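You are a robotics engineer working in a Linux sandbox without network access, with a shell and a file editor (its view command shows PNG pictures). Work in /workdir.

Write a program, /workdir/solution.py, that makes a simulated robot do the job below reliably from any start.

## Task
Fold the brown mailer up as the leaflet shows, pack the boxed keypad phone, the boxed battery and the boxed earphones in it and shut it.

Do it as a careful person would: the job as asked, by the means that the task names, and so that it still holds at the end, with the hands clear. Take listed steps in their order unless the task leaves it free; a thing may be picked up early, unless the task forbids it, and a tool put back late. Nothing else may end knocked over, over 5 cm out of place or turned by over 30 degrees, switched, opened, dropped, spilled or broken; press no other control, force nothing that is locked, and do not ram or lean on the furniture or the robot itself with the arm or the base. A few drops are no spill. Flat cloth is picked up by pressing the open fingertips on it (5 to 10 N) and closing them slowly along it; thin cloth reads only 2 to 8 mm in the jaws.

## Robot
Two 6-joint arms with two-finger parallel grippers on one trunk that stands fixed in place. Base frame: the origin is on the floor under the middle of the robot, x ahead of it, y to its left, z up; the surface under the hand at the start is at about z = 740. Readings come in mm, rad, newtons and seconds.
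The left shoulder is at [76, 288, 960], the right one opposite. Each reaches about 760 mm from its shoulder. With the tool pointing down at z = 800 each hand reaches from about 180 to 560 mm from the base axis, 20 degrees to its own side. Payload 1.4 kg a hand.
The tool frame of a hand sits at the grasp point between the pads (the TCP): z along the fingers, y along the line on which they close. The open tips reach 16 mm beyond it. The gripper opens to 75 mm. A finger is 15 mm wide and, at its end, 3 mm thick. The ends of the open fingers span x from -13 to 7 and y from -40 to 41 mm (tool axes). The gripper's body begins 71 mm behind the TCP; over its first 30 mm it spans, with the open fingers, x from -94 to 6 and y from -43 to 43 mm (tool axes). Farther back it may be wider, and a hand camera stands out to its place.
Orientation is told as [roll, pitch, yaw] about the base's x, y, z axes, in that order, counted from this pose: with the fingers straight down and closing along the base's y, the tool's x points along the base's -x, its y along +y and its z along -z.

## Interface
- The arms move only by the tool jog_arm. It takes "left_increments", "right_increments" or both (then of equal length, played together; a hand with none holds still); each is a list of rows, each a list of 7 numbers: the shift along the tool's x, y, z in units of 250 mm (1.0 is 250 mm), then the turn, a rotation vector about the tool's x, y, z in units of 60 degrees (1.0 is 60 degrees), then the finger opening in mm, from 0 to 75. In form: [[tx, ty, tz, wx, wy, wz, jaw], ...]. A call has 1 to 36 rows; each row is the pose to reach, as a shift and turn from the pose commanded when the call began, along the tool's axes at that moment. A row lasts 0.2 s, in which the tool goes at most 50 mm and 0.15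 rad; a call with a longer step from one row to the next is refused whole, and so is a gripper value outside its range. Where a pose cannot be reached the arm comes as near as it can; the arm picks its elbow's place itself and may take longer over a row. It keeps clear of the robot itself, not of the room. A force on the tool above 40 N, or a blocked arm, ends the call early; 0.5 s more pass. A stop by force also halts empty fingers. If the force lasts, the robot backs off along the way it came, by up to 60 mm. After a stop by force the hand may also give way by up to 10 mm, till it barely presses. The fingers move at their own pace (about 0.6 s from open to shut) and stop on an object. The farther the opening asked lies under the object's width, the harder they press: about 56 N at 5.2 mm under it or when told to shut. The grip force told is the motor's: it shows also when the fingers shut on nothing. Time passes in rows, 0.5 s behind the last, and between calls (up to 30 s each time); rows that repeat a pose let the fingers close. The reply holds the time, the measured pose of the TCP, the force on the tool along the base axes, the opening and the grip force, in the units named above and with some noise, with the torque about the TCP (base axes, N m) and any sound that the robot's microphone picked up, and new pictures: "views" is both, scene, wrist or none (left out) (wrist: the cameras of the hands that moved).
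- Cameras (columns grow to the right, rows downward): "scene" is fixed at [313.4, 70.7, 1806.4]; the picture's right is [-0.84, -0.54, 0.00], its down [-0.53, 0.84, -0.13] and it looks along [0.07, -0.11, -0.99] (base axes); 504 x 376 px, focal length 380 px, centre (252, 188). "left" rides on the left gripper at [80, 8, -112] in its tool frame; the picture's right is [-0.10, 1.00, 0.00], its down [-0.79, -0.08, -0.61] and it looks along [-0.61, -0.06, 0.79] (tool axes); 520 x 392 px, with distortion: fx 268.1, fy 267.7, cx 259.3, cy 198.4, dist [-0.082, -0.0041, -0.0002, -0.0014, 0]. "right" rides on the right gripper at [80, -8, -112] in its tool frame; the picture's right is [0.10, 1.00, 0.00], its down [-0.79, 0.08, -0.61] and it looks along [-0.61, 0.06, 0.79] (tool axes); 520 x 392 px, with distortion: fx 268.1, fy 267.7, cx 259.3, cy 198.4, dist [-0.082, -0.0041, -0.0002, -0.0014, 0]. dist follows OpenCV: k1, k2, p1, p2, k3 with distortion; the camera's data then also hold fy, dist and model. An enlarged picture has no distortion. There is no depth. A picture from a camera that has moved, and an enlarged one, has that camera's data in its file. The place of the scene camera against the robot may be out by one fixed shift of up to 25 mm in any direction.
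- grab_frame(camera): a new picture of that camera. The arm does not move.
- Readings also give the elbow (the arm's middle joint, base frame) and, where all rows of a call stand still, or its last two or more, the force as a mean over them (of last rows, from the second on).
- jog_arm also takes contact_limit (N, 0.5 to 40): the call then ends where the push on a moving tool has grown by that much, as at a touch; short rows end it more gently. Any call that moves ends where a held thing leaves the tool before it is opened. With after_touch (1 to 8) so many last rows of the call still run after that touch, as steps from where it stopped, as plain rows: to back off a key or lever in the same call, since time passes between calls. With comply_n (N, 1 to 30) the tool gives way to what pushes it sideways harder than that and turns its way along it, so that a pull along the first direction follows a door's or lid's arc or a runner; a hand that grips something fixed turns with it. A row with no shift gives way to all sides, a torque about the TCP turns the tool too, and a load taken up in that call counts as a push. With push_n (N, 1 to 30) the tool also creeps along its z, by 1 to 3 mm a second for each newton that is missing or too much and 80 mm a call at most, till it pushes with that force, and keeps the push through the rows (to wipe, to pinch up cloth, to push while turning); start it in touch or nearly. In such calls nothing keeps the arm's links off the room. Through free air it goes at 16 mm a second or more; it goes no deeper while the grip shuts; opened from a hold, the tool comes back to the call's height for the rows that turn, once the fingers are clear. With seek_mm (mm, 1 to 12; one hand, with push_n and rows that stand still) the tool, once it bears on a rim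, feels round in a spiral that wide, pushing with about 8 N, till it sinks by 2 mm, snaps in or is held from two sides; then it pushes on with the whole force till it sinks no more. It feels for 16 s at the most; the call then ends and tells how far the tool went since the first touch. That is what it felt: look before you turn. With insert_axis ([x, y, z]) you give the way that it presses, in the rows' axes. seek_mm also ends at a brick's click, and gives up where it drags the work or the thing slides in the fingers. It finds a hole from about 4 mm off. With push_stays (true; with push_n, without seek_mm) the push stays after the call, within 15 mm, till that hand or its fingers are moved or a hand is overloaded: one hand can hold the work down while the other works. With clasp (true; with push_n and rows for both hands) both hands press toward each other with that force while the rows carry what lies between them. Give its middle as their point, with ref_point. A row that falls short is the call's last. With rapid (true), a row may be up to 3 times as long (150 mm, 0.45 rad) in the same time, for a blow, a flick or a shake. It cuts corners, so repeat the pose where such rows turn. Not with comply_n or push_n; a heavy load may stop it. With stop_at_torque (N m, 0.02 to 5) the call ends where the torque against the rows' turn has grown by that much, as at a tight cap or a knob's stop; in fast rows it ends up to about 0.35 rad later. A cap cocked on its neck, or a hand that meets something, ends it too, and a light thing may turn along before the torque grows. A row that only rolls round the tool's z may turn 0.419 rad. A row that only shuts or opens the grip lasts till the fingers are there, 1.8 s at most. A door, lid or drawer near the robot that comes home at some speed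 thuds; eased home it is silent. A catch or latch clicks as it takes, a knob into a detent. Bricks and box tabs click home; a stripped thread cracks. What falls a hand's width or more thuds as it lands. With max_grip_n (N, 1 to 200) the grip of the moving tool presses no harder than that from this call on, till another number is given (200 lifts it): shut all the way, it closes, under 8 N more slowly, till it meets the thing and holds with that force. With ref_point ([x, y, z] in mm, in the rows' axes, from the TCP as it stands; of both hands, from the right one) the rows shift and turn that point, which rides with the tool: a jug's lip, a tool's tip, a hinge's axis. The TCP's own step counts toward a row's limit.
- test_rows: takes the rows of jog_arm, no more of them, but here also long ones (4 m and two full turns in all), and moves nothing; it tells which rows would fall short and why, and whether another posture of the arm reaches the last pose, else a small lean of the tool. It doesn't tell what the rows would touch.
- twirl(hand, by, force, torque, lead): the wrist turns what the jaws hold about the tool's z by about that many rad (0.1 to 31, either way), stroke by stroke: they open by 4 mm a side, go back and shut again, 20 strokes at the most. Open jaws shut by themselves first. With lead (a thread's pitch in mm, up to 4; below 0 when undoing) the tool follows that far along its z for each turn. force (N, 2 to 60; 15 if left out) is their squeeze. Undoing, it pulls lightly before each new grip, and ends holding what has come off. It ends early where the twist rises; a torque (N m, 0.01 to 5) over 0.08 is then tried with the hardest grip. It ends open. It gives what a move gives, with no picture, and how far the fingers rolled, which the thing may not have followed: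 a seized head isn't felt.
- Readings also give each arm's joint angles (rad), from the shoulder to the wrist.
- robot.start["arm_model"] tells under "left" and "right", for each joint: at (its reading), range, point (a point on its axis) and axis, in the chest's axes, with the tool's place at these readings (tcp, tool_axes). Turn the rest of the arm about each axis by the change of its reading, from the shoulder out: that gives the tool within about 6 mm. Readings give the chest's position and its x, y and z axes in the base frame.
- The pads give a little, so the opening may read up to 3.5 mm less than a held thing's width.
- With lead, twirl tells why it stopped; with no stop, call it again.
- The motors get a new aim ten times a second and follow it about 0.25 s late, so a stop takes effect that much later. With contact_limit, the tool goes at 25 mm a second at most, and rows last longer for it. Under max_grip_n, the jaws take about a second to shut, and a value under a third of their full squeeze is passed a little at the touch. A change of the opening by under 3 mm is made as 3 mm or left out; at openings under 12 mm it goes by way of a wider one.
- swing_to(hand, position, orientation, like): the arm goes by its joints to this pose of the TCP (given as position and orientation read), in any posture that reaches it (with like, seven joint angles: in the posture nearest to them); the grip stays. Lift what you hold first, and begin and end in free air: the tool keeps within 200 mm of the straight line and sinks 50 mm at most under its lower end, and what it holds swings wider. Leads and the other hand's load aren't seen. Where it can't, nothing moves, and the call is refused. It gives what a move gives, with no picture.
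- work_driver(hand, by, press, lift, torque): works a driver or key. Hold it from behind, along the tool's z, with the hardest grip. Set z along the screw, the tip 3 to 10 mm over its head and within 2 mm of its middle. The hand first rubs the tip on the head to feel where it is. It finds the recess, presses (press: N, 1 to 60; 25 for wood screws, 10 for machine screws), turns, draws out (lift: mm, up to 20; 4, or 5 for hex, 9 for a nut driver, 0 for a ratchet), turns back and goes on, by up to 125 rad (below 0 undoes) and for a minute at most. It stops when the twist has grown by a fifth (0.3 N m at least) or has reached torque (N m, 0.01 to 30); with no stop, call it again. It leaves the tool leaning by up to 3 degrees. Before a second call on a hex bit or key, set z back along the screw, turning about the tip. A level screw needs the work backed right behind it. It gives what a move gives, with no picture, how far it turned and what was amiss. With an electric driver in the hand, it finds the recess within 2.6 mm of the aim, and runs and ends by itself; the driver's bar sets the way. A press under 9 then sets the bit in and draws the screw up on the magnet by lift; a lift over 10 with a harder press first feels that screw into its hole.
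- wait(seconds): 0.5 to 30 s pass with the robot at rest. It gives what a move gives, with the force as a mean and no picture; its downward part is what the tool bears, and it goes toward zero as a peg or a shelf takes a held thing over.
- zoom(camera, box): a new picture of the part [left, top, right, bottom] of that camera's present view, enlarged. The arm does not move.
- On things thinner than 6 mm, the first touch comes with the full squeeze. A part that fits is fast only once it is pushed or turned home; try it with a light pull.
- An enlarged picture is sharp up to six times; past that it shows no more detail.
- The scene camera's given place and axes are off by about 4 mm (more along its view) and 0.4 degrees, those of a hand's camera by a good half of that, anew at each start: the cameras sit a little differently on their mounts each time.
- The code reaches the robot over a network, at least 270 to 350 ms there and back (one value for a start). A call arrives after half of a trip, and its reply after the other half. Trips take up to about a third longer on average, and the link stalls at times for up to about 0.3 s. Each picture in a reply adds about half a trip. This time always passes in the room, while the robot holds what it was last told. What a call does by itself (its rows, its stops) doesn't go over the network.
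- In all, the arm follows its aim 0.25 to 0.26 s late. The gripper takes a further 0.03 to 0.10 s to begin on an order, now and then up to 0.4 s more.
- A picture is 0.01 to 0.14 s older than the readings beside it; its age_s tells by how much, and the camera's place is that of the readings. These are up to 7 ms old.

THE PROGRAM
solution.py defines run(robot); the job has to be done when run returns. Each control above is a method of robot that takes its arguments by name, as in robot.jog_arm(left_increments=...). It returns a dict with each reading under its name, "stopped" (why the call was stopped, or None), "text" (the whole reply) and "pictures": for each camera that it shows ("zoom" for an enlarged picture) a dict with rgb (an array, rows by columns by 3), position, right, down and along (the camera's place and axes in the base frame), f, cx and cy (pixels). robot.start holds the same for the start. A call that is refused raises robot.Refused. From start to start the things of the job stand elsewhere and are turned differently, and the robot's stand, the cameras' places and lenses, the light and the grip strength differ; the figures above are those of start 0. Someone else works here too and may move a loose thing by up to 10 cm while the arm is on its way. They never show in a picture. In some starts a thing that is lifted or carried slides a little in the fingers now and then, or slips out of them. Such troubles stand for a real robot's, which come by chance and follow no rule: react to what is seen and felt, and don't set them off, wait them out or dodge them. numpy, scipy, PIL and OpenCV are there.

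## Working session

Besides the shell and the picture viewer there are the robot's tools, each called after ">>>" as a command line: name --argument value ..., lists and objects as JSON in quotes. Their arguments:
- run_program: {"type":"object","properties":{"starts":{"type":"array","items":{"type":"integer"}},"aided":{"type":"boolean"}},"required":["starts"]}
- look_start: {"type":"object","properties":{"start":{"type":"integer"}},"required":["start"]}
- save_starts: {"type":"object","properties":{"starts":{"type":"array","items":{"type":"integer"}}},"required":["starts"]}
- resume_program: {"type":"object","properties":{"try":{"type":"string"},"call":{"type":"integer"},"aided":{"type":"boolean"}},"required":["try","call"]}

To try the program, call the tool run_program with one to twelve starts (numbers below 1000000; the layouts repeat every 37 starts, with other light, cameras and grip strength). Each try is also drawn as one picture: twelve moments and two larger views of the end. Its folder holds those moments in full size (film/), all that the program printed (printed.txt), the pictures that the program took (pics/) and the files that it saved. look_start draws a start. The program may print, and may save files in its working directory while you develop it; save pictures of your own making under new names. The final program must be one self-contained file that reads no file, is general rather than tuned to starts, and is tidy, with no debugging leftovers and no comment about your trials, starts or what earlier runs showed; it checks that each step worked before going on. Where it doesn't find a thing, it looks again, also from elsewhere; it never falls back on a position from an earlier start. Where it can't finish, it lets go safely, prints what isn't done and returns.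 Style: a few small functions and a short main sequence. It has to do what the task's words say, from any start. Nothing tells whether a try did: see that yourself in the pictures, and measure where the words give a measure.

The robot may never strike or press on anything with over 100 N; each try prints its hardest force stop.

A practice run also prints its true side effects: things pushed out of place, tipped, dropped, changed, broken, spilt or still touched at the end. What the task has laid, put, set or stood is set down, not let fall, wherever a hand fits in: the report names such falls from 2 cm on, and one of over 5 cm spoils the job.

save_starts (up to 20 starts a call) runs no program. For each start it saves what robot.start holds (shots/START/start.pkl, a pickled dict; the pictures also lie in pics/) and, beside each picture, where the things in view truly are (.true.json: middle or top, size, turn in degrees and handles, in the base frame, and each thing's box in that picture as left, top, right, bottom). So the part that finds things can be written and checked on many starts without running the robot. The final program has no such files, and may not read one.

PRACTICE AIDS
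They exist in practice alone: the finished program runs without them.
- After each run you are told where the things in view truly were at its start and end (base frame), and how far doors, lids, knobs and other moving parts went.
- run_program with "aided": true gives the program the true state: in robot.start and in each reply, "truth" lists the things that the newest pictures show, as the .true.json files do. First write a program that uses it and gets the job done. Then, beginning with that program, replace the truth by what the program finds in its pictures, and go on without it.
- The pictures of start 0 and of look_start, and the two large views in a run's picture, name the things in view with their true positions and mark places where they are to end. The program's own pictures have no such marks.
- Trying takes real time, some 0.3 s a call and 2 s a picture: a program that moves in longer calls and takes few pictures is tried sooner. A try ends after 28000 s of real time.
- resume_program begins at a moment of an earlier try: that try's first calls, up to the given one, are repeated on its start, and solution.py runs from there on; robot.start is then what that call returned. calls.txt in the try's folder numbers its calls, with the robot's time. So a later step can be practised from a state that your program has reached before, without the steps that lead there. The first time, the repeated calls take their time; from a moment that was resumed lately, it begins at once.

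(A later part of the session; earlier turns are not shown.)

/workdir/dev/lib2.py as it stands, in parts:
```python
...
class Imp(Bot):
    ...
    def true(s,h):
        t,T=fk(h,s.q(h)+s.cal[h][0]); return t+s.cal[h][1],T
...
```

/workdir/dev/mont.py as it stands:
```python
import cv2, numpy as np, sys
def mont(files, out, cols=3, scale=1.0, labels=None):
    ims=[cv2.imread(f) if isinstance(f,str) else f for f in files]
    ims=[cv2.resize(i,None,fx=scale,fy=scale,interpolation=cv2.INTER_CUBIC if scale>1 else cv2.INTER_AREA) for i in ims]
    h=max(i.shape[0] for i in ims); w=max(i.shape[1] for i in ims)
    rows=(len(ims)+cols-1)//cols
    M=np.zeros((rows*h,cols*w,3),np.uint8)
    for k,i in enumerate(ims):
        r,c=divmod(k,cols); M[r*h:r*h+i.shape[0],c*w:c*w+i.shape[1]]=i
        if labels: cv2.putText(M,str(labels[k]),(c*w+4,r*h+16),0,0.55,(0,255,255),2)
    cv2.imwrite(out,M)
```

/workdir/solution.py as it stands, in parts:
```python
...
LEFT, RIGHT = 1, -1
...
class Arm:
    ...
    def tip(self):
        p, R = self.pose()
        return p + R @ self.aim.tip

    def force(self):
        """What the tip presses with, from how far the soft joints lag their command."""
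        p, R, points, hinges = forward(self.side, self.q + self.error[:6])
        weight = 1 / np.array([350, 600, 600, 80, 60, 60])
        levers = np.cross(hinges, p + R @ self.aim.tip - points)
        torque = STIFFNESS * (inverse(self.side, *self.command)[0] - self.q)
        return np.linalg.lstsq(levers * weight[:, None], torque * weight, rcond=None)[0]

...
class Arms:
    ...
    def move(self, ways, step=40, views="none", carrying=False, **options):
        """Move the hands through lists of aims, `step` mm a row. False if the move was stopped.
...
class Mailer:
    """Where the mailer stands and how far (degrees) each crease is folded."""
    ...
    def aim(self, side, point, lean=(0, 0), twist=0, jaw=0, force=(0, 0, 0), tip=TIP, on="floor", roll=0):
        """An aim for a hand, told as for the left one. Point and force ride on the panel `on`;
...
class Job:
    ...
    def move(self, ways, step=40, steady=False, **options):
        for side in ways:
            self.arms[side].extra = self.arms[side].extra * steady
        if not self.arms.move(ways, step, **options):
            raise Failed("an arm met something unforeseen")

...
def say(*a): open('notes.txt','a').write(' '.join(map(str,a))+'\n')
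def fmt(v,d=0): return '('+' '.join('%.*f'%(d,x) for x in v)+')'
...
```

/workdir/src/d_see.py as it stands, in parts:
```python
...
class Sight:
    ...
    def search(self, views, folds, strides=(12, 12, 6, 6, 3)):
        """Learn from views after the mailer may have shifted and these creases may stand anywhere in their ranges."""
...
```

```bash
cd /workdir; cat dev/harness.py dev/full.py dev/runner.py; cat mk dry; cat dev/x23.py; cat dev/ed.py
```

```text
# ======== practice harness
import pickle, sys, os
np.set_printoptions(precision=2,suppress=True,linewidth=200)
def say(*a): open('notes.txt','a').write(' '.join(map(str,a))+'\n')
def fmt(v,d=0): return '('+' '.join('%.*f'%(d,x) for x in v)+')'
import time, traceback
T0=time.time()
def why(e): return str(e)+' @'+' '.join('%s:%d'%(f.name,f.lineno) for f in traceback.extract_tb(e.__traceback__)[1:]) 
class Spy:
    def __init__(s,r,n=0): s._r=r; s.n=n; s.start=r.start; s.last=r.start; s.Refused=r.Refused; s.log=[]; s.pics=[]
    def __getattr__(s,k):
        def call(**a):
            if time.time()-T0>globals().get('LIMIT',5000): raise SystemExit
            r=s.last=getattr(s._r,k)(**a); s.n+=1
            for key in r:
                if 'reach' in key or 'sound' in key or 'heard' in key: say('  !',s.n,key[:22],str(r[key])[:110])
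            if r.get('stopped'): say('  STOP',s.n,r['stopped'][:100])
            s.log.append({**{x:r[x] for x in r if x!='pictures'},'n':s.n})
            if r.get('pictures'): pickle.dump({**r,'n':s.n},open('p%04d.pkl'%s.n,'wb'))
            return r
        return call
TN={'front wall':'front','back wall':'back','lid':'lid','tuck flap':'tuck','front ear':'front ear','back ear':'back ear','outer wall':'outer','wall top':'rim','inner wall':'inner','lid wing':'wing'}
def true_angles(r):
    out={}
    for t in r.get('truth') or []:
        if 'now' in t:
            w=t['name'].split()[2:]; s={'left':1,'right':-1}.get(w[0],0); out[TN[' '.join(w[abs(s):])],s]=t['now']
    return out
def true_pose(r):
    for t in r.get('truth') or []:
        if t['name']=='brown mailer': return np.array([*t['centre'][:2],TABLE]),(t['yaw']+270)%360-180,t['tilt']
def short(k): return ''.join(w[0] for w in k[0].split())+{0:k[0][1:3],1:'L',-1:'R'}[k[1]]
G={'seen':{}}
def note(tag,*sides,sync=False):
    if 'box' not in G: return
    r=G['spy'].last; arms,box=G['arms'],G['box']; T=true_angles(r); P=true_pose(r)
    ch=' '.join('%s=%g'%(short(k),v) for k,v in T.items() if abs(v-G['seen'].get(k,0))>.9); G['seen'].update(T)
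    m='' if not P or fmt(P[0][:2])+str(P[1:])==G.get('pose') else 'M%s h%d t%d'%(fmt(P[0][:2]),P[1],P[2])
    if P: G['pose']=fmt(P[0][:2])+str(P[1:])
    say(G['spy'].n,tag,*['%s%s F%s%s'%(NAME[s][0],fmt(box.local(s,arms[s].tip())),fmt(yaw(-box.heading)@arms[s].force()*[1,s,1],1),' w%.1f g%.0f'%(arms[s].width,arms[s].squeeze) if arms[s].aim.jaw or arms[s].width>1 else '') for s in sides],m,ch)
    if sync and P: box.place,box.heading=P[:2]; box.angle.update(T)
_search=Sight.search
def _s2(self,views,folds,*a):
    n=_search(self,views,folds,*a); T=true_angles(G['spy'].last); b=self.box; P=true_pose(G['spy'].last)
    say(G['spy'].n,' see',n,fmt(b.place[:2],1),'%.1f'%b.heading,'/%s %d'%(fmt(P[0][:2]),P[1]) if P else '',' '.join('%s=%.1f/%s'%(short(f),b.angle[f],T.get(f)) for f in folds)); return n
Sight.search=_s2
def checkpoint(name):
    say('   real %.0f'%(time.time()-T0))
    j=G['job']; a=j.arms; d={k:v for k,v in vars(j).items() if k not in('robot','arms','box','sight','scene','table','goods')}; d['_t']=vars(j.table); d['_g']=[(g.place,g.heading) for g in j.goods]
    pickle.dump(dict(n=G['spy'].n,arms={s:dict(command=a[s].command,error=a[s].error,aim=vars(a[s].aim)) for s in NAME},box=vars(j.box),sight=(j.sight.state,j.sight.doubt),scene=j.scene.lens,rest=d),open('ck_%s.pkl'%name,'wb')); say('== checkpoint',name,G['spy'].n,'t=%.0f'%G['spy'].last.get('time',0))
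def begin(robot,resume=None):
    spy=G['spy']=Spy(robot)
    if resume:
        import glob
        d=pickle.load(open(glob.glob('/workdir/runs/%s*/ck_%s.pkl'%resume)[0],'rb')); spy.n=d['n']
        j=Job.__new__(Job); j.robot=spy; j.arms=arms=Arms(spy); j.box=Mailer(0,0,0); vars(j.box).update(d['box']); j.scene=View(d['scene']); j.sight=Sight(arms,j.box); j.sight.state,j.sight.doubt=d['sight']; vars(j).update(d['rest'])
        j.goods=goods()
        if '_t' in d['rest']:
            j.table=Table.__new__(Table); vars(j.table).update(j._t)
            for g,v in zip(j.goods,j._g): g.place,g.heading=v
        else: j.table=Table([j.scene])
        for s in NAME: vars(arms[s]).update(d['arms'][s]); arms[s].aim=Aim(**d['arms'][s]['aim'])
    else: j=Job(spy)
    G.update(job=j,arms=j.arms,box=j.box); return j
def end():
    pickle.dump(G['spy'].log,open('log.pkl','wb'))
def variant(side): return int(abs(G['spy'].start['left_position'][0])*10+(side>0))%3

def main(job):
    for n,(name,*step) in enumerate(STEPS):
        if FIRST<=n<=LAST:
            say('##',n,name)
            if not achieve(job,*step):
                withdraw(job); raise Failed(name)
            checkpoint('s%d'%n)
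    print('DONE')
FIRST,LAST=0,99
RESUME=None
LIMIT=5400

def run(robot):
    job=begin(robot,RESUME)
    try: main(job)
    except SystemExit: print('aborted')
    except Failed as e: print('FAILED',e,G['spy'].n); say('FAILED',e)
    finally: end()
#!/bin/bash
# ./mk x1 : build solution.py from an experiment
cd /workdir; cat src/*.py dev/harness.py dev/$1.py dev/runner.py > solution.py; python -m py_compile solution.py
#!/usr/bin/env python
import sys; sys.path.insert(0,'/workdir/dev')
from dry import *
checkpoint=lambda n:None
true_angles=lambda r:{}
import builtins,dry as _d; _d.checkpoint=checkpoint
exec(compile(open('/workdir/dev/%s.py'%sys.argv[1]).read(),'x','exec'))
o=dict(a.split('=') for a in sys.argv[2:])
box=Mailer(*eval(o.get('at','440,18,-3.9')))
box.angle.update(globals().get('ASSUME',{}))
arms=DryArms(box)
PEAK={}; CAMS=[]
def EXPECT(s,f,r):
    if s.box.angle[f]>75: return s.box.angle[f]
    pk=max([a[2][f] for a in s.arms.all]); return max(np.interp(pk,[0,8,14,37,64,125,160,172],[0,0,3,14,26,66,86,92]),0) if pk>s.box.angle[f] else s.box.angle[f]
class DrySight:
    def __getattr__(s,k): return lambda *a,**k:300
class DryJob(Job):
    def __init__(s): s.arms=arms; s.box=box; s.sight=DrySight(); s.scene=None
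    def look(s,ways): s.move(ways); return 500
    def move(s,ways,step=40,**k): s.arms.move(ways,step)
    def follow(s,ways,*a,**k): s.arms.move(ways,9); return True
    def measure(s,ways,folds): s.move(ways); s.box.angle.update({f:EXPECT(s,f,r) for f,r in folds.items()}); s.arms.state=dict(s.box.angle); CAMS.extend(camview(s.box,k,w[-1]) for k,w in ways.items() if 'cam' in o)
    def overview(s,*a): return None
    def views(s,ways): s.move(ways); CAMS.extend(camview(s.box,k,w[-1]) for k,w in list(ways.items())[:1] if 'cam' in o); return [None]
job=DryJob()
def fake_goods(job,k):
    import pickle,json
    job.table=Table([View(pickle.load(open(f'/workdir/shots/{k}/start.pkl','rb'))['pictures']['scene'])]); job.goods=goods()
    T={t['name'].split()[-1]:t for t in json.load(open(f'/workdir/shots/{k}/pics/000_scene.true.json'))['things']}
    for g in job.goods: g.place=np.r_[T[g.name]['centre'][:2],TABLE]; g.heading=T[g.name]['yaw']; g.misfit=0
    def seen(job,g,v,h=0):
        job.arms[1].width=job.arms[-1].width=g.size[1]-2
        if h: g.place=job.box.place.copy()
        return True
    _d.seen_in=seen
    return T
if 'PRE' in globals(): PRE(job)
globals()[o.get('f','main')](job)
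for k,rec,_ in arms.out:
    if rec: print(k,*[t for v,t in rec.values()])
print('rows',arms.rowcount,'aims',len(arms.all))
if 'show' in o: arms.show(eval(o['show']+','),**({'views':eval(o['views'])} if 'views' in o else {}),scale=float(o.get('scale',.8)))
if 'cam' in o: mont(CAMS,'/workdir/dev/a.png',4)
def main(job):
    b=job.box
    def at(g): b.place=g.place+np.r_[OFF[:2],0]; b.heading=g.heading+OFF[2]
    at(FLAT); job.move({s:[aside(job,s)] for s in NAME}); job.move({RIGHT:[gate(job,RIGHT)]})
    b.angle[ear(BACK,1)]=12; pry(job,BACK); b.angle[BACK]=26; push_back(job); b.angle[BACK]=55; push_back(job); b.angle[BACK]=85
    at(WORK); job.move({s:[aside(job,s)] for s in NAME}); job.move({RIGHT:[gate(job,RIGHT)]}); b.angle[ear(FRONT,1)]=12; pry(job,FRONT); b.angle[FRONT]=36; push_front(job); b.angle[FRONT]=90
    at(NEAR)
    for s in NAME:
        b.angle.update({ear(BACK,s):-14,ear(FRONT,s):-36}); hold_front(job,-s); b.angle[BACK]=80
        for wall, below, postures in EAR_STROKES: bend(job, s, ear(wall, s), (74 * END[wall], 139), postures, 1.5, 25 + 5 * END[wall])
        let_go(job,-s); job.move({s:[aside(job,s)] for s in NAME})
    for s in NAME:
        hold_front(job,-s); b.angle[BACK]=80; square_back(job,s); lift_side(job,s); b.angle.update({('outer',s):24,('rim',s):5}); roll_side(job,s); lock_side(job,s); b.angle.update({('rim',s):80,('inner',s):99}); let_go(job,-s); job.move({s:[aside(job,s)] for s in NAME}); press_rim(job,s); job.move({s:[aside(job,s)] for s in NAME})
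    b.angle[TUCK]=0; job.measure=lambda w,f:job.move(w); fold_tuck(job); b.angle[TUCK]=76
    for s in NAME: fold_wing(job,s); b.angle['wing',s]=86
    job.move({s:[above(job,s)] for s in NAME}); tuck_in(job)
import os
OFF=eval(os.environ.get('OFF','0,0,0'))
import re
def sub(f,a,b,n=1):
    f='/workdir/src/%s.py'%f if '/' not in f else f
    s=open(f).read(); assert s.count(a)>=1,(f,a); open(f,'w').write(s.replace(a,b) if n==0 else s.replace(a,b,n))
def fn(f,name,new):
    f='/workdir/src/%s.py'%f if '/' not in f else f
    s=open(f).read(); m=re.search(r'^def %s\(.*?(?=^\S|\Z)'%name,s,re.S|re.M); assert m,name
    tail='\n\n\n' if m.end()<len(s) else '\n'
    open(f,'w').write(s[:m.start()]+(new.strip('\n')+tail if new else '')+s[m.end():])
A,B,C,D,J,F,G,H,I,M='a_kin b_arm c_box d_see e_job f_fold g_sides h_goods i_lid j_main'.split()
```

```bash
cd /workdir; ls runs | tail -30; cat > /tmp/leant.py <<'E'
import pickle,glob,re
for f in sorted(glob.glob('/workdir/runs/06[3-6]*/log.pkl')):
    L=pickle.load(open(f,'rb'))
    for r in L:
        t=r.get('text','')
        m=re.search(r'[^\n.]*leant[^\n]*',t)
        if m: print(f.split('/')[-2],r['n'],m[0][:160],'|',[round(x) for x in r['left_position']],[round(x) for x in r['right_position']])
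E
python /tmp/leant.py; cat dev/dry.py | head -120
```

```text
060_start30
061_start30
062_start24
063_start0
063_start12
063_start9
064_start37
064_start38
064_start39
064_start42
064_start45
064_start46
064_start49
064_start54
064_start56
064_start57
064_start68
064_start71
066_start40
066_start41
066_start43
066_start44
066_start47
066_start48
066_start51
066_start55
066_start58
066_start59
066_start70
066_start93
063_start12 400 the right forearm leant on something, up to 7 N | [359, 48, 793] [399, -269, 819]
063_start12 401 the right forearm leant on something, up to 9 N | [359, 48, 793] [393, -239, 787]
064_start71 422 the right forearm leant on something, up to 4 N | [364, 46, 792] [406, -270, 818]
064_start71 423 the right forearm leant on something, up to 7 N | [364, 47, 792] [402, -238, 787]
066_start40 454 the right forearm leant on something, up to 6 N | [355, 41, 793] [393, -269, 826]
066_start40 455 the right forearm leant on something, up to 7 N | [355, 41, 793] [390, -238, 792]
066_start41 142 the left forearm leant on something, up to 18 N | [565, 181, 807] [365, -30, 791]
066_start43 422 the right forearm leant on something, up to 26 N | [366, 38, 796] [402, -270, 816]
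066_start43 428 the right forearm leant on something, up to 33 N | [278, 327, 918] [352, -264, 877]
066_start43 429 the right forearm leant on something, up to 5 N | [278, 327, 918] [408, -270, 917]
066_start43 449 the right forearm leant on something, up to 23 N | [364, 33, 798] [445, -261, 820]
066_start43 455 the right forearm leant on something, up to 28 N | [277, 326, 916] [415, -259, 868]
066_start43 456 the right forearm leant on something, up to 11 N | [277, 326, 916] [413, -258, 870]
066_start43 477 the right forearm leant on something, up to 18 N | [360, 32, 795] [409, -269, 815]
066_start43 478 the right forearm leant on something, up to 11 N | [360, 32, 795] [400, -245, 780]
066_start48 410 the right forearm leant on something, up to 27 N | [359, 40, 796] [397, -269, 825]
066_start48 416 the right forearm leant on something, up to 35 N | [271, 323, 918] [354, -263, 871]
066_start48 417 the right forearm leant on something, up to 16 N | [271, 323, 918] [377, -264, 895]
066_start48 435 the right forearm leant on something, up to 24 N | [358, 38, 796] [417, -264, 824]
066_start48 441 the right forearm leant on something, up to 31 N | [269, 323, 918] [379, -259, 873]
066_start48 442 the right forearm leant on something, up to 16 N | [269, 324, 918] [380, -258, 877]
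066_start48 465 the right forearm leant on something, up to 16 N | [353, 38, 793] [396, -268, 827]
066_start48 466 the right forearm leant on something, up to 10 N | [353, 38, 793] [391, -240, 791]
066_start48 542 the right forearm leant on something, up to 28 N | [271, 323, 914] [369, -384, 849]
066_start48 548 the right forearm leant on something, up to 10 N | [269, 324, 916] [363, -384, 940]
066_start48 553 the right forearm leant on something, up to 10 N | [269, 324, 915] [353, -385, 858]
066_start48 559 the right forearm leant on something, up to 9 N | [268, 326, 915] [347, -387, 987]
066_start48 564 the right forearm leant on something, up to 29 N | [268, 326, 915] [363, -385, 849]
066_start48 570 the right forearm leant on something, up to 8 N | [270, 324, 916] [360, -387, 976]
066_start48 575 the right forearm leant on something, up to 13 N | [270, 324, 916] [377, -386, 829]
066_start48 581 the right forearm leant on something, up to 7 N | [268, 324, 918] [375, -387, 956]
066_start48 592 the right forearm leant on something, up to 8 N | [269, 324, 916] [346, -385, 980]
066_start48 603 the right forearm leant on something, up to 8 N | [271, 324, 917] [343, -385, 986]
066_start58 414 the right forearm leant on something, up to 11 N | [367, 39, 795] [397, -269, 811]
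066_start58 415 the right forearm leant on something, up to 6 N | [367, 39, 795] [392, -236, 780]
066_start70 426 the right forearm leant on something, up to 14 N | [358, 40, 795] [401, -266, 821]
066_start70 427 the right forearm leant on something, up to 13 N | [358, 40, 795] [393, -241, 785]
import sys,glob,inspect,copy,os
sys.path.insert(0,'/workdir/dev')
for _f in sorted(glob.glob('/workdir/src/*.py')): exec(compile(open(_f).read(),_f,'exec'))
exec(open('/workdir/dev/clear.py').read())
from mont import mont
np.set_printoptions(precision=2,suppress=True,linewidth=200)
_aim=Mailer.aim
def _aim2(s,*a,**k):
    r=_aim(s,*a,**k); r.state=dict(s.angle) if getattr(s,'copy',0) else None; return r
_fo=Mailer.folded
def _fo2(s,a):
    r=_fo(s,a); r.copy=1; return r
Mailer.folded=_fo2
Mailer.aim=_aim2
_rep=replace
def replace(a,**k):
    r=_rep(a,**k); r.state=getattr(a,'state',None); return r
def fmt(v,d=0): return '('+' '.join('%.*f'%(d,x) for x in v)+')'
class DryArm:
    def __init__(s,side): s.side=side; s.aim=Aim(np.array([300,250.*side,960]),np.diag([-1.,1,-1]),75); s.width=3; s.squeeze=0; s.name=NAME[side]
    def tip(s): return s.aim.point
    def force(s): return np.array(s.aim.force,float)
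class DryArms:
    def __init__(s,box,quiet=False): s.arm={k:DryArm(k) for k in NAME}; s.box=box; s.state=dict(box.angle); s.quiet=quiet; s.shots=[]; s.reply={'stopped':None,'text':''}; s.all=[]; s.rowcount=0; s.clicks=0; s.out=[]
    def __getitem__(s,k): return s.arm[k]
    def move(s,ways,step=40,views='none',**o):
        line=[f for f in inspect.stack(0)[1:5] if f.function not in('move','look','follow')][0]; b=copy.copy(s.box); W={};M={k:(9,0) for k in ways};D={k:0 for k in ways};G=(999,);TL={k:(0,0) for k in ways};Y={k:(0,0) for k in ways}
        for n in range(max(map(len,ways.values()))):
            legs={k:(s[k].aim,w[min(n,len(w)-1)]) for k,w in ways.items()}
            new=[getattr(w[n],'state',None) for w in ways.values() if n<len(w)]; new=[x for x in new if x]; st=dict(new[0]) if new else s.state
            if new: st={k:max((x[k] for x in new),key=lambda v:abs(v-s.box.angle[k])) for k in st}
            parts=max(gap((a.place(e.tip),a.R),(e.point,e.R),12,.15) for a,e in legs.values())
            s.rowcount+=max(gap((a.place(e.tip),a.R),(e.point,e.R),step,.125) for a,e in legs.values())
            for t in np.arange(1,parts+1)/parts:
                b.angle={k:s.state[k]+t*(st[k]-s.state[k]) for k in st}
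                A={k:legs[k][0].toward(legs[k][1],t) if k in legs else s[k].aim for k in NAME}; A0=A; A={k:within_reach(k,A[k]) for k in A}; TL={k:max(TL[k],(np.degrees(np.linalg.norm(rotvec(A[k].R@A0[k].R.T))),n)) for k in ways}; Q={k:q_cmd(k,A[k]) for k in NAME}; QT={k:q_true(k,A[k])[0] for k in NAME}
                G=min(G,armgap(QT[1],QT[-1],A[1].jaw,A[-1].jaw)+(n,))
                for k in NAME:
                    if k in ways:
                        q=Q[k][0]; j=np.r_[q-LOW,HIGH-q]; M[k]=min(M[k],(Q[k][1],'%d:q%d'%(n,j.argmin()%6+1) if j.min()<=Q[k][1]+1e-6 else '%d:far'%n),key=lambda x:x[0]); D[k]=max(D[k],Q[k][2])
                        tr=trunk(k,q,A[k].jaw); a_,b_,r_,_=caps(k,q,A[k].jaw); Y[k]=max(Y[k],((np.maximum(a_[:,1]*k,b_[:,1]*k)+r_).max(),n))
                        if tr<float(os.environ.get("TR",15)): M[k]=min(M[k],(tr/1000-1,'%d:trunk'%n),key=lambda x:x[0])
                    for key,d in clearance(b,k,A[k]).items():
                        if d<{'tip':-1.6,'fing':1.5}.get(key[0],7) and d<W.get((k,)+key,(99,))[0]: W[(k,)+key]=(d,n)
            s.state=st
            for k in ways: s[k].aim=legs[k][1]
            s.all.append((b.place,b.heading,dict(st),{k:s[k].aim for k in NAME}))
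        key='%s:%d'%(line.function,line.lineno)
        if not s.out or s.out[-1][0]!=key: s.out.append([key,{},0])
        rec=s.out[-1][1]; c=s.out[-1][2]; s.out[-1][2]+=len(max(ways.values(),key=len))
        def put(k,v,t):
            if v<rec.get(k,(1e9,))[0]: rec[k]=(v,t)
        for k in ways:
            if M[k][0]<.2: put((k,'m'),M[k][0],'%s m%.2f[%s+%d]'%(NAME[k][0],*M[k],c))
            if Y[k][0]>float(os.environ.get('WIDE',405)): put((k,'y'),-Y[k][0],'%s wide%.0f@%d'%(NAME[k][0],Y[k][0],Y[k][1]+c))
            if TL[k][0]>1: put((k,'t'),-TL[k][0],'%s tilt%.0f@%d'%(NAME[k][0],TL[k][0],TL[k][1]+c))
            if D[k]>.16: put((k,'d'),-D[k],'%s dq%.2f'%(NAME[k][0],D[k]))
        if G[0]<28: put('g',G[0],'gap%d[%d,%d]@%d'%(*G[:3],G[3]+c))
        for k,v in W.items():
            if k[0] in ways and (v[0]<-4.5 or k[1] not in('tip','fing')): put((k[0],k[1].replace('tip','fing'),k[2]),v[0],'%s.%s-%s=%.0f@%d'%(NAME[k[0]][0],k[1],k[2],v[0],v[1]+c))
        return True
    def show(s,idx,out='/workdir/dev/a.png',views=((200,25),(270,5),(180,5)),**k):
        ims=[]
        for i in idx:
            b=copy.copy(s.box); b.place,b.heading,b.angle,A=s.all[i]; ims+=draw(b,A,views,**k)
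        mont(ims,out,len(views) if len(views)>1 else 3)
def note(*a,**k): pass
def variant(side): return 1
```

```bash
cd /workdir; cat /tmp/d0.txt | cut -c1-220 | head -60; ls shots | tr '\n' ' '; python - <<'E'
import json
for k in (4,6,34,0,41):
    try:
        T=json.load(open(f'/workdir/shots/{k}/pics/000_scene.true.json'))['things']
        for t in T:
            if 'mailer' not in t['name'] or t['name']=='brown mailer': print(k,{a:t[a] for a in t if a not in('box',)})
    except Exception as e: print(k,e)
E
```

```text
pry:137 l.fing-beL=-8@1
pry:138 l.tip-beL=-6@0
pry:139 l.tip-beL=-13@2
pry:140 l.tip-beL=-13@1
push_back:169 l.body-table=5@0
pry:137 l.fing-feL=-7@2
pry:138 l.tip-feL=-6@0
pry:139 l.tip-feL=-13@2
pry:140 l.tip-feL=-10@1
push_front:192 l m0.19[0:q3+0]
push_front:195 gap15[8,15]@7 r.body-fro=2@4 l.tip-fro=-5@7
push_front:196 gap18[8,15]@0
hold_front:71 r.tip-fro=-8@3
hold_front:77 r.tip-fro=-8@0
bend:227 l.tip-beL=-13@0
bend:229 l.tip-beL=-14@0
bend:226 l m0.17[0:q6+0]
bend:227 l.tip-beL=-13@0
bend:229 l.tip-beL=-14@0
bend:226 l m0.16[1:q3+0]
bend:227 l m0.17[0:q3+0] l.tip-feL=-10@0
let_go:84 r.tip-fro=-10@0
hold_front:71 l.tip-fro=-10@3
hold_front:77 l.tip-fro=-10@0
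bend:227 r.tip-beR=-13@0
bend:229 r.tip-beR=-14@0
bend:226 r m0.09[0:q6+0]
bend:227 r.tip-beR=-13@0
bend:229 r.tip-beR=-14@0
bend:226 r m0.14[1:q3+0]
bend:227 r m0.15[0:q3+0] r.tip-feR=-10@0
let_go:84 l.tip-fro=-10@0
hold_front:71 r.tip-fro=-10@3
hold_front:77 r.tip-fro=-10@0
square_back:30 l.tip-wL=-7@0
square_back:31 l.tip-wL=-7@0
lock_side:95 l.tip-iL=-13@2
lock_side:99 l.fing-iL=-17@2 l.fing-rL=-46@2
lock_side:100 l.fing-iL=-14@0
ease_in:78 l.fing-iL=-17@10 l.fing-rL=-13@10
ease_in:81 l.fing-rL=-13@0 l.fing-iL=-17@0
ease_in:82 l.fing-iL=-17@0
ease_in:83 l.fing-iL=-17@0
lock_side:103 l.fing-iL=-14@0
lock_side:104 l.fing-iL=-13@0
lock_side:99 l.fing-iL=-17@2 l.fing-rL=-46@2
lock_side:100 l.fing-iL=-14@0
slide_in:88 l.tip-feL=-15@0 l.tip-oL=-14@0 l.fing-rL=-46@0 l.fing-iL=-14@0
slide_in:89 l.tip-feL=-15@0 l.tip-oL=-14@0 l.fing-rL=-46@0 l.fing-iL=-14@0
slide_in:90 l.tip-feL=-15@0 l.tip-oL=-14@0 l.fing-rL=-46@0 l.fing-iL=-14@0
lock_side:103 l.tip-feL=-14@0 l.tip-oL=-12@0 l.fing-rL=-44@0 l.fing-iL=-14@0
lock_side:104 l.fing-iL=-13@0
lock_side:99 l.fing-iL=-17@2 l.fing-rL=-46@2
lock_side:100 l.fing-iL=-14@0
ease_in:78 l.fing-iL=-17@10 l.fing-rL=-13@10
ease_in:81 l.fing-rL=-13@0 l.fing-iL=-17@0
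ease_in:82 l.fing-iL=-17@0
ease_in:83 l.fing-iL=-17@0
lock_side:103 l.fing-iL=-14@0
lock_side:104 l.fing-iL=-13@0
0 1 10 100 1000 11 12 13 14 15 16 17 18 19 2 20 21 22 23 24 25 26 27 28 29 3 30 31 32 33 34 35 36 37 38 39 4 42 45 46 49 5 54 54321 56 57 6 63 68 7 71 777777 8 9 4 {'name': 'brown mailer', 'centre': [405.0, 55.0, 741.0], 'size': [196.0, 118.0, 3.0], 'yaw': 123.0, 'tilt': 0, 'foot_top_z': [740.0, 743.0]}
4 {'name': 'boxed keypad phone', 'centre': [386.0, 368.0, 749.0], 'size': [124.0, 54.0, 19.0], 'yaw': -7.0, 'tilt': 0, 'foot_top_z': [740.0, 759.0]}
4 {'name': 'boxed battery', 'centre': [284.0, -298.0, 748.0], 'size': [68.0, 44.0, 16.0], 'yaw': -64.0, 'tilt': 0, 'foot_top_z': [740.0, 756.0]}
4 {'name': 'boxed earphones', 'centre': [416.0, -293.0, 748.0], 'size': [72.0, 46.0, 17.0], 'yaw': 92.0, 'tilt': 0, 'foot_top_z': [740.0, 757.0]}
6 {'name': 'brown mailer', 'centre': [411.0, 169.0, 741.0], 'size': [196.0, 118.0, 3.0], 'yaw': -157.0, 'tilt': 0, 'foot_top_z': [740.0, 743.0]}
6 {'name': 'boxed keypad phone', 'centre': [283.0, 392.0, 749.0], 'size': [124.0, 54.0, 19.0], 'yaw': 17.0, 'tilt': 0, 'foot_top_z': [740.0, 759.0]}
6 {'name': 'boxed battery', 'centre': [288.0, -248.0, 748.0], 'size': [68.0, 44.0, 16.0], 'yaw': 72.0, 'tilt': 0, 'foot_top_z': [740.0, 756.0]}
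6 {'name': 'boxed earphones', 'centre': [431.0, -211.0, 748.0], 'size': [72.0, 46.0, 17.0], 'yaw': -111.0, 'tilt': 0, 'foot_top_z': [740.0, 757.0]}
34 {'name': 'brown mailer', 'centre': [245.0, 31.0, 741.0], 'size': [196.0, 118.0, 3.0], 'yaw': -106.0, 'tilt': 0, 'foot_top_z': [740.0, 743.0]}
34 {'name': 'boxed keypad phone', 'centre': [284.0, 423.0, 749.0], 'size': [124.0, 54.0, 19.0], 'yaw': -159.0, 'tilt': 0, 'foot_top_z': [740.0, 759.0]}
34 {'name': 'boxed battery', 'centre': [212.0, -262.0, 748.0], 'size': [68.0, 44.0, 16.0], 'yaw': -58.0, 'tilt': 0, 'foot_top_z': [740.0, 756.0]}
34 {'name': 'boxed earphones', 'centre': [372.0, -238.0, 748.0], 'size': [72.0, 46.0, 17.0], 'yaw': -70.0, 'tilt': 0, 'foot_top_z': [740.0, 757.0]}
0 {'name': 'brown mailer', 'centre': [556.0, -79.0, 741.0], 'size': [196.0, 118.0, 3.0], 'yaw': 58.0, 'tilt': 0, 'foot_top_z': [740.0, 743.0]}
0 {'name': 'boxed keypad phone', 'centre': [357.0, 338.0, 749.0], 'size': [124.0, 54.0, 19.0], 'yaw': -62.0, 'tilt': 0, 'foot_top_z': [740.0, 759.0]}
0 {'name': 'boxed battery', 'centre': [449.0, -376.0, 748.0], 'size': [68.0, 44.0, 16.0], 'yaw': 73.0, 'tilt': 0, 'foot_top_z': [740.0, 756.0]}
0 {'name': 'boxed earphones', 'centre': [305.0, -235.0, 748.0], 'size': [72.0, 46.0, 17.0], 'yaw': 156.0, 'tilt': 0, 'foot_top_z': [740.0, 757.0]}
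41 [Errno 2] No such file or directory: '/workdir/shots/41/pics/000_scene.true.json'
```

```bash
cd /workdir; python - <<'E'
import cv2,numpy as np,pickle
ims=[]
for k in (4,34,6,0,19,23):
    p=pickle.load(open(f'shots/{k}/start.pkl','rb'))['pictures']
    im=p['scene']['rgb'][...,::-1].copy(); cv2.putText(im,str(k),(5,20),0,.7,(0,0,255),2); ims.append(im)
cv2.imwrite('dev/a.png',np.vstack([np.hstack(ims[:3]),np.hstack(ims[3:])]))
E
ls runs/066_start41/ | head -80 | tr '\n' ' '; grep -n "" runs/066_start41/notes.txt | sed -n 1,60p | cut -c1-200
```

```text
calls.txt ck_s0.pkl ck_s1.pkl ck_s2.pkl ck_s3.pkl ck_s4.pkl ck_s5.pkl film film.png log.pkl notes.txt p0002.pkl p0003.pkl p0004.pkl p0005.pkl p0006.pkl p0007.pkl p0008.pkl p0009.pkl p0010.pkl p0011.pkl p0012.pkl p0013.pkl p0014.pkl p0015.pkl p0016.pkl p0017.pkl p0019.pkl p0027.pkl p0037.pkl p0041.pkl p0045.pkl p0049.pkl p0053.pkl p0057.pkl p0061.pkl p0065.pkl p0069.pkl p0073.pkl p0077.pkl p0081.pkl p0091.pkl p0092.pkl p0093.pkl p0094.pkl p0095.pkl p0096.pkl p0097.pkl p0098.pkl p0102.pkl p0106.pkl p0110.pkl p0111.pkl p0118.pkl p0140.pkl p0152.pkl p0153.pkl p0156.pkl p0175.pkl p0205.pkl p0207.pkl p0210.pkl p0217.pkl p0246.pkl p0302.pkl p0303.pkl p0308.pkl p0356.pkl p0357.pkl p0361.pkl p0409.pkl p0410.pkl p0414.pkl p0430.pkl p0498.pkl p0499.pkl p0503.pkl p0571.pkl p0572.pkl p0577.pkl 1:## 0 finding the mailer
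2:9 seen [[164, 202, 117, 121, 261, 214, 143], [177, 176, 181, 119, 206, 198, 142]] M(405 55) h-147 t0 
3:   real 75
4:== checkpoint s0 10 t=0
5:## 1 laying it out
6:19 hover battery (280 -297 740) 116 True  
7:20 grip r(293 -230 12) F(-0.0 -0.1 -1.1) w43.0 g58  
8:23 down r(281 -318 11) F(-0.2 -0.3 -2.0) w43.0 g58  
9:27 hover earphones (412 -292 740) 91 True  
10:28 grip r(179 -296 12) F(-0.0 -0.0 -0.6) w43.3 g57  
11:31 down r(188 -359 12) F(-0.4 -0.3 -2.1) w43.3 g57  
12:37 found 377 (394.7 64.2) -104.6 M(395 66) h-104 t0 
13:41 found 377 (388.5 45.0) -69.6 M(389 48) h-69 t0 
14:45 found 379 (384.6 17.2) -27.4 M(386 20) h-27 t0 
15:49 found 387 (378.7 -18.7) -18.5 M(379 -16) h-18 t0 
16:53 found 382 (384.2 -24.9) -11.4 M(385 -23) h-11 t0 
17:57 found 381 (388.9 -22.8) -6.7 M(390 -20) h-6 t0 
18:61 found 380 (390.9 -21.0) -5.5 M(392 -19) h-5 t0 
19:65 found 381 (390.7 -20.6) -4.6 M(391 -19) h-4 t0 
20:69 found 380 (390.7 -20.5) -4.5 M(391 -18) h-4 t0 
21:73 found 379 (391.1 -21.0) -4.1 M(392 -18) h-4 t0 
22:77 found 380 (391.3 -21.2) -4.0  
23:81 found 380 (392.0 -20.2) -3.4 M(392 -17) h-3 t0 
24:81 TROUBLE the mailer does not slide to the work place @lay_out:1518 place_blank:829 l(-143 342 161) F(0.0 0.2 -0.7) r(-102 314 160) F(-0.1 0.2 0.0)  
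25:91 found 378 (392.0 -19.9) -3.4  
26:102 found 379 (392.2 -19.8) -3.1 M(393 -17) h-3 t0 
27:106 found 379 (392.1 -19.5) -3.0  
28:110 found 379 (392.1 -19.7) -3.0  
29:   real 651
30:== checkpoint s1 110 t=0
31:## 2 raising the back wall
32:111  see 500 (391.9 -18.5) -3.0 /(393 -17) -3 bac=-0.1/None
33:118  see 190 (392.6 -18.8) -3.2 /(393 -17) -3 beL=10.9/11.4
34:122 3 l(108 97 5) F(1.5 -5.4 2.9) w75.0 g0  beL=30 bac=1.7 lid=-2.3
35:138 pried l(85 91 45) F(-4.7 -5.0 5.0) w75.0 g0 M(395 -19) h-5 t0 beL=35.5 bac=63.1 lid=0 feR=1.4
36:140  see 140 (394.3 -21.4) -4.9 /(395 -19) -5 bac=24.9/25.1 beL=16.3/17.5
37:  STOP 142 stopped in row 8 (left hand): the arm was blocked; the commanded pose is now the measured one
38:142 TROUBLE an arm met something unforeseen @raise_wall:1043 push_back:997 move:669 l(152 198 60) F(0.0 0.0 0.0) r(-22 20 31) F(0.0 -0.0 0.0)  beL=17.5 bac=25
39:152  see 363 (393.3 -19.2) -4.8 /(395 -19) -5 
40:152 found 363 (393.3 -19.2) -4.8  
41:153  see 405 (394.1 -20.1) -4.8 /(395 -19) -5 bac=24.5/None
42:156  see 408 (399.8 -13.3) 0.4 /(401 -12) 1 bac=22.0/None
43:163 55 l(141 108 95) F(-1.2 -1.9 0.8) r(-33 23 3) F(2.6 -0.0 -15.8) M(402 -13) h0 t0 wL=11.8 bac=50.6 lid=3.1 tuc=-1.1
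44:166 75 l(103 107 121) F(-1.1 -1.7 1.1) r(-33 23 4) F(3.0 -0.0 -14.4)  wL=10 bac=69.2 lid=5.4
45:169 95 l(53 108 128) F(-1.6 -1.4 -0.8) r(-33 23 4) F(3.9 -0.3 -11.8)  wL=7.6 bac=91.9
46:173 122 l(-1 108 111) F(-3.1 -1.3 -2.1) r(-31 23 7) F(3.9 -0.4 -10.1) M(402 -13) h0 t1 wL=12.7 bac=115 lid=10.7 oR=1.4 oL=-6.2 rL=4.4
47:175  see 134 (401.2 -15.7) -0.8 /(402 -13) 0 bac=53.9/54.4 beL=13.5/15.6 beR=-1.6/-0.2
48:180 75 l(98 106 120) F(-0.5 -0.7 -0.1) r(9 158 0) F(0.6 -2.0 -13.2) M(402 -13) h0 t2 wL=4.1 beL=15.6 lid=0.8 oL=0
49:183 95 l(56 109 127) F(-2.1 -0.6 -0.5) r(9 158 0) F(0.6 -2.0 -13.3) M(402 -13) h0 t0 oR=-0.1 lid=2.1
50:187 122 l(-2 108 110) F(-2.3 -0.7 -1.3) r(9 157 1) F(0.6 -1.8 -13.2) M(397 -12) h2 t1 wL=6.2 oR=1.4 oL=-6.1 lid=5.1 rL=2.7
51:191 132 l(1 68 71) F(-1.7 -0.6 -1.9) r(9 157 1) F(0.6 -1.8 -13.2)  wL=2.2 beL=5.5 bac=128.2 oL=-3.2
52:195 142 l(22 28 37) F(-1.3 -2.7 -6.0) r(9 157 0) F(0.6 -1.7 -13.2) M(396 -12) h2 t0 bac=136 beR=-3.2 lid=1.4 beL=-2.4 oL=0
53:199 155 l(20 28 29) F(-5.4 -1.4 -9.8) r(9 157 0) F(0.5 -1.7 -13.1)  bac=141.9 beR=-11.1 beL=-12
54:203 170 l(16 28 23) F(-4.8 -3.2 -21.5) r(9 157 0) F(0.5 -1.7 -13.2)  bac=149.1 beR=-29.5 beL=-29.7
55:205  see 132 (392.2 -13.8) 2.6 /(393 -11) 3 bac=86.7/86.7 beL=-11.1/-8.6 beR=-32.0/-12.2
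56:   real 1101
57:== checkpoint s2 206 t=486
58:## 3 raising the front wall
59:207  see 479 (391.2 -12.8) 2.6 /(393 -11) 3 fro=0.0/None
60:210  see 356 (459.3 -9.7) 0.7 /(461 -8) 1 fro=1.5/None
```

View /workdir/dev/a.png

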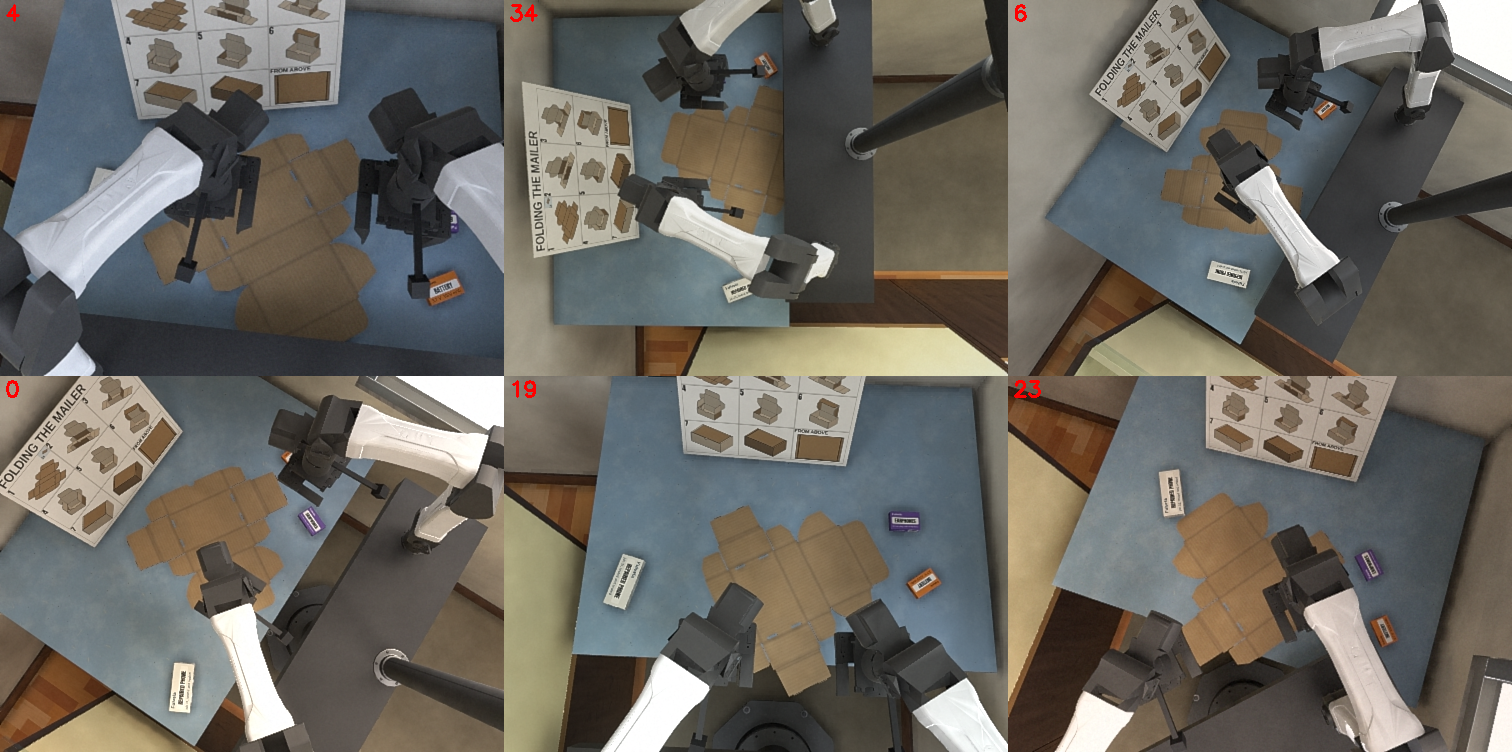

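```bash
cd /workdir; cat > dev/x30.py <<'E'
def main(job):
    arms=job.arms; w=Mailer(0,0,0)
    for x,y in ((640,250),(680,150)):
        job.move({LEFT:[w.aim(LEFT,(x-80,y,230),(45,0),-90)]})
        job.move({LEFT:[w.aim(LEFT,(x,y,190),(45,0),-90)]})
        for z in range(170,10,-20):
            ok=arms.move({LEFT:[w.aim(LEFT,(x,y,z),(45,0),-90)]*2},10)
            say(x,y,z,ok,fmt(arms[LEFT].tip()),fmt(arms[LEFT].force(),1),arms.reply['left_force'],'leant' in arms.reply['text'])
            if not ok or np.linalg.norm(arms[LEFT].force())>8: break
        arms.move({LEFT:[arms[LEFT].aim]},views='both')
        job.move({LEFT:[w.aim(LEFT,(x-80,y,230),(45,0),-90)]})
RESUME=None
E
cp solution.py dev/solution_066.py; ./mk x30; python - <<'E'
import pickle
L=pickle.load(open('/workdir/runs/066_start41/log.pkl','rb'))
for r in L:
    if r['n'] in (141,142,157,158,159): print(r['n'],r['text'][:900],'\n')
E
```

```text
141 time: 359.4
left_position: [442.8, 176.9, 884.9]
left_orientation: [-0.649, -0.122, 0.133]
left_force: [1.2, 0.1, 0.0]
left_wrist_torque: [-0.04, -0.04, -0.01]
left_grip_width: 0.0
left_grip_force: 44.4
left_joint angles: [0.051, 0.499, 0.0, 1.714, 0.675, 0.956, 0.223]
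left_elbow: [205.9, 293.0, 1192.1]
right_position: [396.2, -29.6, 791.8]
right_orientation: [-0.328, -0.443, 1.634]
right_force: [-0.9, -0.8, -2.4]
right_wrist_torque: [0.05, -0.08, -0.01]
right_grip_width: 0.0
right_grip_force: 43.8
right_joint angles: [0.7, 0.517, 0.0, 2.047, 0.047, 1.436, -0.822]
right_elbow: [175.1, -203.0, 1188.9]
right joints allow a turn about the tool's z of: [2.967, -1.222]
chest position: [-0.2, -0.1, 960.1]
chest axes: [[1.0, 0.0, 0.0], [0.0, 1.0, 0.0], [0.0, 0.0, 1.0]] 

142 time: 361.6
left_position: [565.0, 180.9, 807.0]
left_orientation: [-1.196, 0.035, 0.188]
left_force: [-9.8, -3.2, 1.4]
left_wrist_torque: [-0.06, -0.09, -0.05]
left_grip_width: 0.0
left_grip_force: 44.3
left_joint angles: [-0.079, 1.278, 0.0, 0.93, 0.696, 0.387, 0.291]
left_elbow: [331.9, 321.8, 1036.1]
right_position: [364.6, -29.8, 790.7]
right_orientation: [-0.342, -0.246, 1.573]
right_force: [-1.8, -1.3, 0.8]
right_wrist_torque: [-0.07, -0.01, -0.07]
right_grip_width: 0.0
right_grip_force: 43.5
right_joint angles: [0.834, 0.525, 0.0, 2.011, 0.195, 1.665, -0.716]
right_elbow: [162.1, -187.0, 1188.0]
left joints allow a turn about the tool's z of: [2.443, -1.745]
right joints allow a turn about the tool's z of: [2.793, -1.222]
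the left forearm leant on something, up to 18 N
chest position: [-0.2, -0.1, 960.1]
chest axes: [[1.0, 0.0, 0.0], [0.0, 1.0, 0.0], [0.0, 0.0, 1.0]]
stops so far 

157 time: 401.8
left_position: [368.8, 204.1, 891.9]
left_orientation: [-0.794, -0.092, 0.157]
left_force: [0.1, -0.1, -0.3]
left_wrist_torque: [0.0, 0.0, 0.0]
left_grip_width: 0.0
left_grip_force: 44.9
left_joint angles: [-0.082, 0.286, 0.0, 2.058, 0.63, 0.787, 0.105]
left_elbow: [154.0, 308.1, 1213.1]
right_position: [392.3, -185.1, 868.0]
right_orientation: [-0.155, -0.499, 1.656]
right_force: [2.2, 0.5, -0.4]
right_wrist_torque: [0.05, 0.06, -0.03]
right_grip_width: 0.0
right_grip_force: 43.2
right_joint angles: [0.23, 0.211, 0.0, 2.065, 0.616, 1.108, -1.328]
right_elbow: [132.8, -282.9, 1218.0]
right joints allow a turn about the tool's z of: [3.491, -0.698]
chest position: [-0.2, -0.1, 960.1]
chest axes: [[1.0, 0.0, 0.0], [0.0, 1.0, 0.0], [0.0, 0.0, 1.0]]
stops so far: 1 

158 time: 406.4
left_position: [590.4, 186.6, 780.7]
left_orientation: [-1.347, 0.052, 0.281]
left_force: [-2.4, 0.5, 1.0]
left_wrist_torque: [-0.06, -0.04, -0.04]
left_grip_width: 0.0
left_grip_force: 44.8
left_joint angles: [-0.103, 1.365, 0.0, 1.031, 0.113, 0.278, 0.705]
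left_elbow: [337.1, 329.1, 1014.0]
right_position: [360.0, -25.4, 762.3]
right_orientation: [-0.333, -0.194, 1.642]
right_force: [-3.1, -0.5, 15.7]
right_wrist_torque: [-0.14, 0.02, -0.03]
right_grip_width: 0.0
right_grip_force: 43.3
right_joint angles: [0.859, 0.616, 0.0, 1.998, 0.157, 1.674, -0.771]
right_elbow: [173.1, -169.0, 1174.8]
left joints allow a turn about the tool's z of: [2.793, -1.396]
right joints allow a turn about the tool's z of: [2.967, -1.222]
chest position: [-0.4, -0.1, 960.1]
chest axes: [[1.0, 0.0, 0.0002], [0.0, 1.0, 0.0], [-0.0002, 0.0, 1.0]]
stops so far: 1 

159 time: 409.0
left_position: [582.6, 120.0, 785.8]
left_orientation: [-1.327, 0.084, 0.279]
left_force: [-0.9, -1.0, -1.7]
left_wrist_torque: [0.01, 0.0, 0.05]
left_grip_width: 0.0
left_grip_force: 43.7
left_joint angles: [0.023, 1.295, 0.0, 1.206, -0.199, 0.368, 0.962]
left_elbow: [334.0, 294.0, 1032.0]
right_position: [360.1, -25.4, 762.3]
right_orientation: [-0.333, -0.194, 1.642]
right_force: [-2.2, 1.5, 15.5]
right_wrist_torque: [-0.11, 0.03, -0.01]
right_grip_width: 0.0
right_grip_force: 43.0
right_joint angles: [0.859, 0.616, 0.0, 1.998, 0.157, 1.674, -0.771]
right_elbow: [173.1, -169.0, 1174.8]
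left joints allow a turn about the tool's z of: [2.967, -1.047]
chest position: [-0.4, -0.1, 960.1]
chest axes: [[1.0, 0.0, 0.0002], [0.0, 1.0, 0.0], [-0.0002, 0.0, 1.0]]
stops so far: 1 
```

>>> run_program --starts '[41]' --aided true

```text
start 41: the program ran to its end; ended at 38 s after 24 calls; force stops 0; side effects: none; picture: runs/067_start41/film.png
truly, at the start (base frame, mm): brown mailer middle [405.0, 55.0, 741.0], turned 123.0 degrees; boxed keypad phone middle [386.0, 368.0, 749.0], turned -7.0 degrees; brown mailer inside top [401.0, 52.0, 743.0], turned 123.0 degrees; boxed battery middle [284.0, -298.0, 748.0], turned -64.0 degrees; boxed earphones middle [416.0, -293.0, 748.0], turned 92.0 degrees; brown mailer left lid wing middle [313.0, -136.0, 741.0], turned to 0.0 degrees (shut 90.0, open 0.0); brown mailer right outer wall middle [334.0, 164.0, 741.0], turned to -0.0 degrees (shut 90.0, open 0.0); brown mailer right wall top middle [315.0, 193.0, 741.0], turned to 0.0 degrees (shut 90.0, open 0.0); brown mailer right inner wall middle [297.0, 222.0, 741.0], turned to 0.0 degrees (shut 90.0, open 0.0); brown mailer right front ear middle [414.0, 205.0, 741.0], turned to -0.0 degrees (shut 90.0, open 0.0); brown mailer left back ear middle [396.0, -96.0, 741.0], turned to 0.0 degrees (shut 90.0, open 0.0); brown mailer lid middle [254.0, -43.0, 741.0], turned to -0.0 degrees (shut 90.0, open 0.0); brown mailer right back ear middle [264.0, 108.0, 741.0], turned to 0.0 degrees (shut 90.0, open 0.0); brown mailer back wall middle [329.0, 5.0, 741.0], turned to -0.0 degrees (shut 90.0, open 0.0); brown mailer tuck flap middle [182.0, -89.0, 741.0], turned to -0.0 degrees (shut 90.0, open 0.0); brown mailer front wall middle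 [480.0, 104.0, 741.0], turned to 0.0 degrees (shut 90.0, open 0.0)
truly, at the end (base frame, mm): brown mailer middle [405.0, 55.0, 741.0], turned 123.0 degrees; boxed keypad phone middle [386.0, 368.0, 749.0], turned -7.0 degrees; brown mailer inside top [401.0, 52.0, 743.0], turned 123.0 degrees; boxed battery middle [284.0, -298.0, 748.0], turned -64.0 degrees; boxed earphones middle [416.0, -293.0, 748.0], turned 92.0 degrees; brown mailer left lid wing middle [313.0, -136.0, 741.0], turned to 0.0 degrees (shut 90.0, open 0.0); brown mailer left back ear middle [396.0, -96.0, 741.0], turned to 0.0 degrees (shut 90.0, open 0.0); mailer leaflet middle [745.0, 141.0, 873.0], turned -83.0 degrees; brown mailer lid middle [254.0, -43.0, 741.0], turned to -0.0 degrees (shut 90.0, open 0.0); brown mailer back wall middle [329.0, 5.0, 741.0], turned to -0.0 degrees (shut 90.0, open 0.0); brown mailer tuck flap middle [182.0, -89.0, 741.0], turned to -0.0 degrees (shut 90.0, open 0.0); brown mailer left outer wall middle [475.0, -55.0, 741.0], turned to -0.0 degrees (shut 90.0, open 0.0); brown mailer front wall middle [480.0, 104.0, 741.0], turned to 0.0 degrees (shut 90.0, open 0.0); brown mailer left wall top middle [494.0, -84.0, 741.0], turned to 0.0 degrees (shut 90.0, open 0.0); brown mailer left inner wall middle [513.0, -113.0, 741.0], turned to 0.0 degrees (shut 90.0, open 0.0); brown mailer left front ear middle [545.0, 1.0, 741.0], turned to -0.0 degrees (shut 90.0, open 0.0)
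truly, parts that move: brown mailer left lid wing turns from 90 (shut) to 0 (open) degrees: 0 at the start, 0 to 0 on the way, 0 at the end; brown mailer right outer wall turns from 90 (shut) to 0 (open) degrees: -0 at the start, -0 to -0 on the way, -0 at the end; brown mailer right wall top turns from 90 (shut) to 0 (open) degrees: 0 at the start, 0 to 0 on the way, 0 at the end; brown mailer right inner wall turns from 90 (shut) to 0 (open) degrees: 0 at the start, 0 to 0 on the way, 0 at the end; brown mailer right front ear turns from 90 (shut) to 0 (open) degrees: -0 at the start, -0 to -0 on the way, -0 at the end; brown mailer left back ear turns from 90 (shut) to 0 (open) degrees: 0 at the start, 0 to 0 on the way, 0 at the end; brown mailer lid turns from 90 (shut) to 0 (open) degrees: -0 at the start, -0 to -0 on the way, -0 at the end; brown mailer right back ear turns from 90 (shut) to 0 (open) degrees: 0 at the start, 0 to 0 on the way, 0 at the end
```

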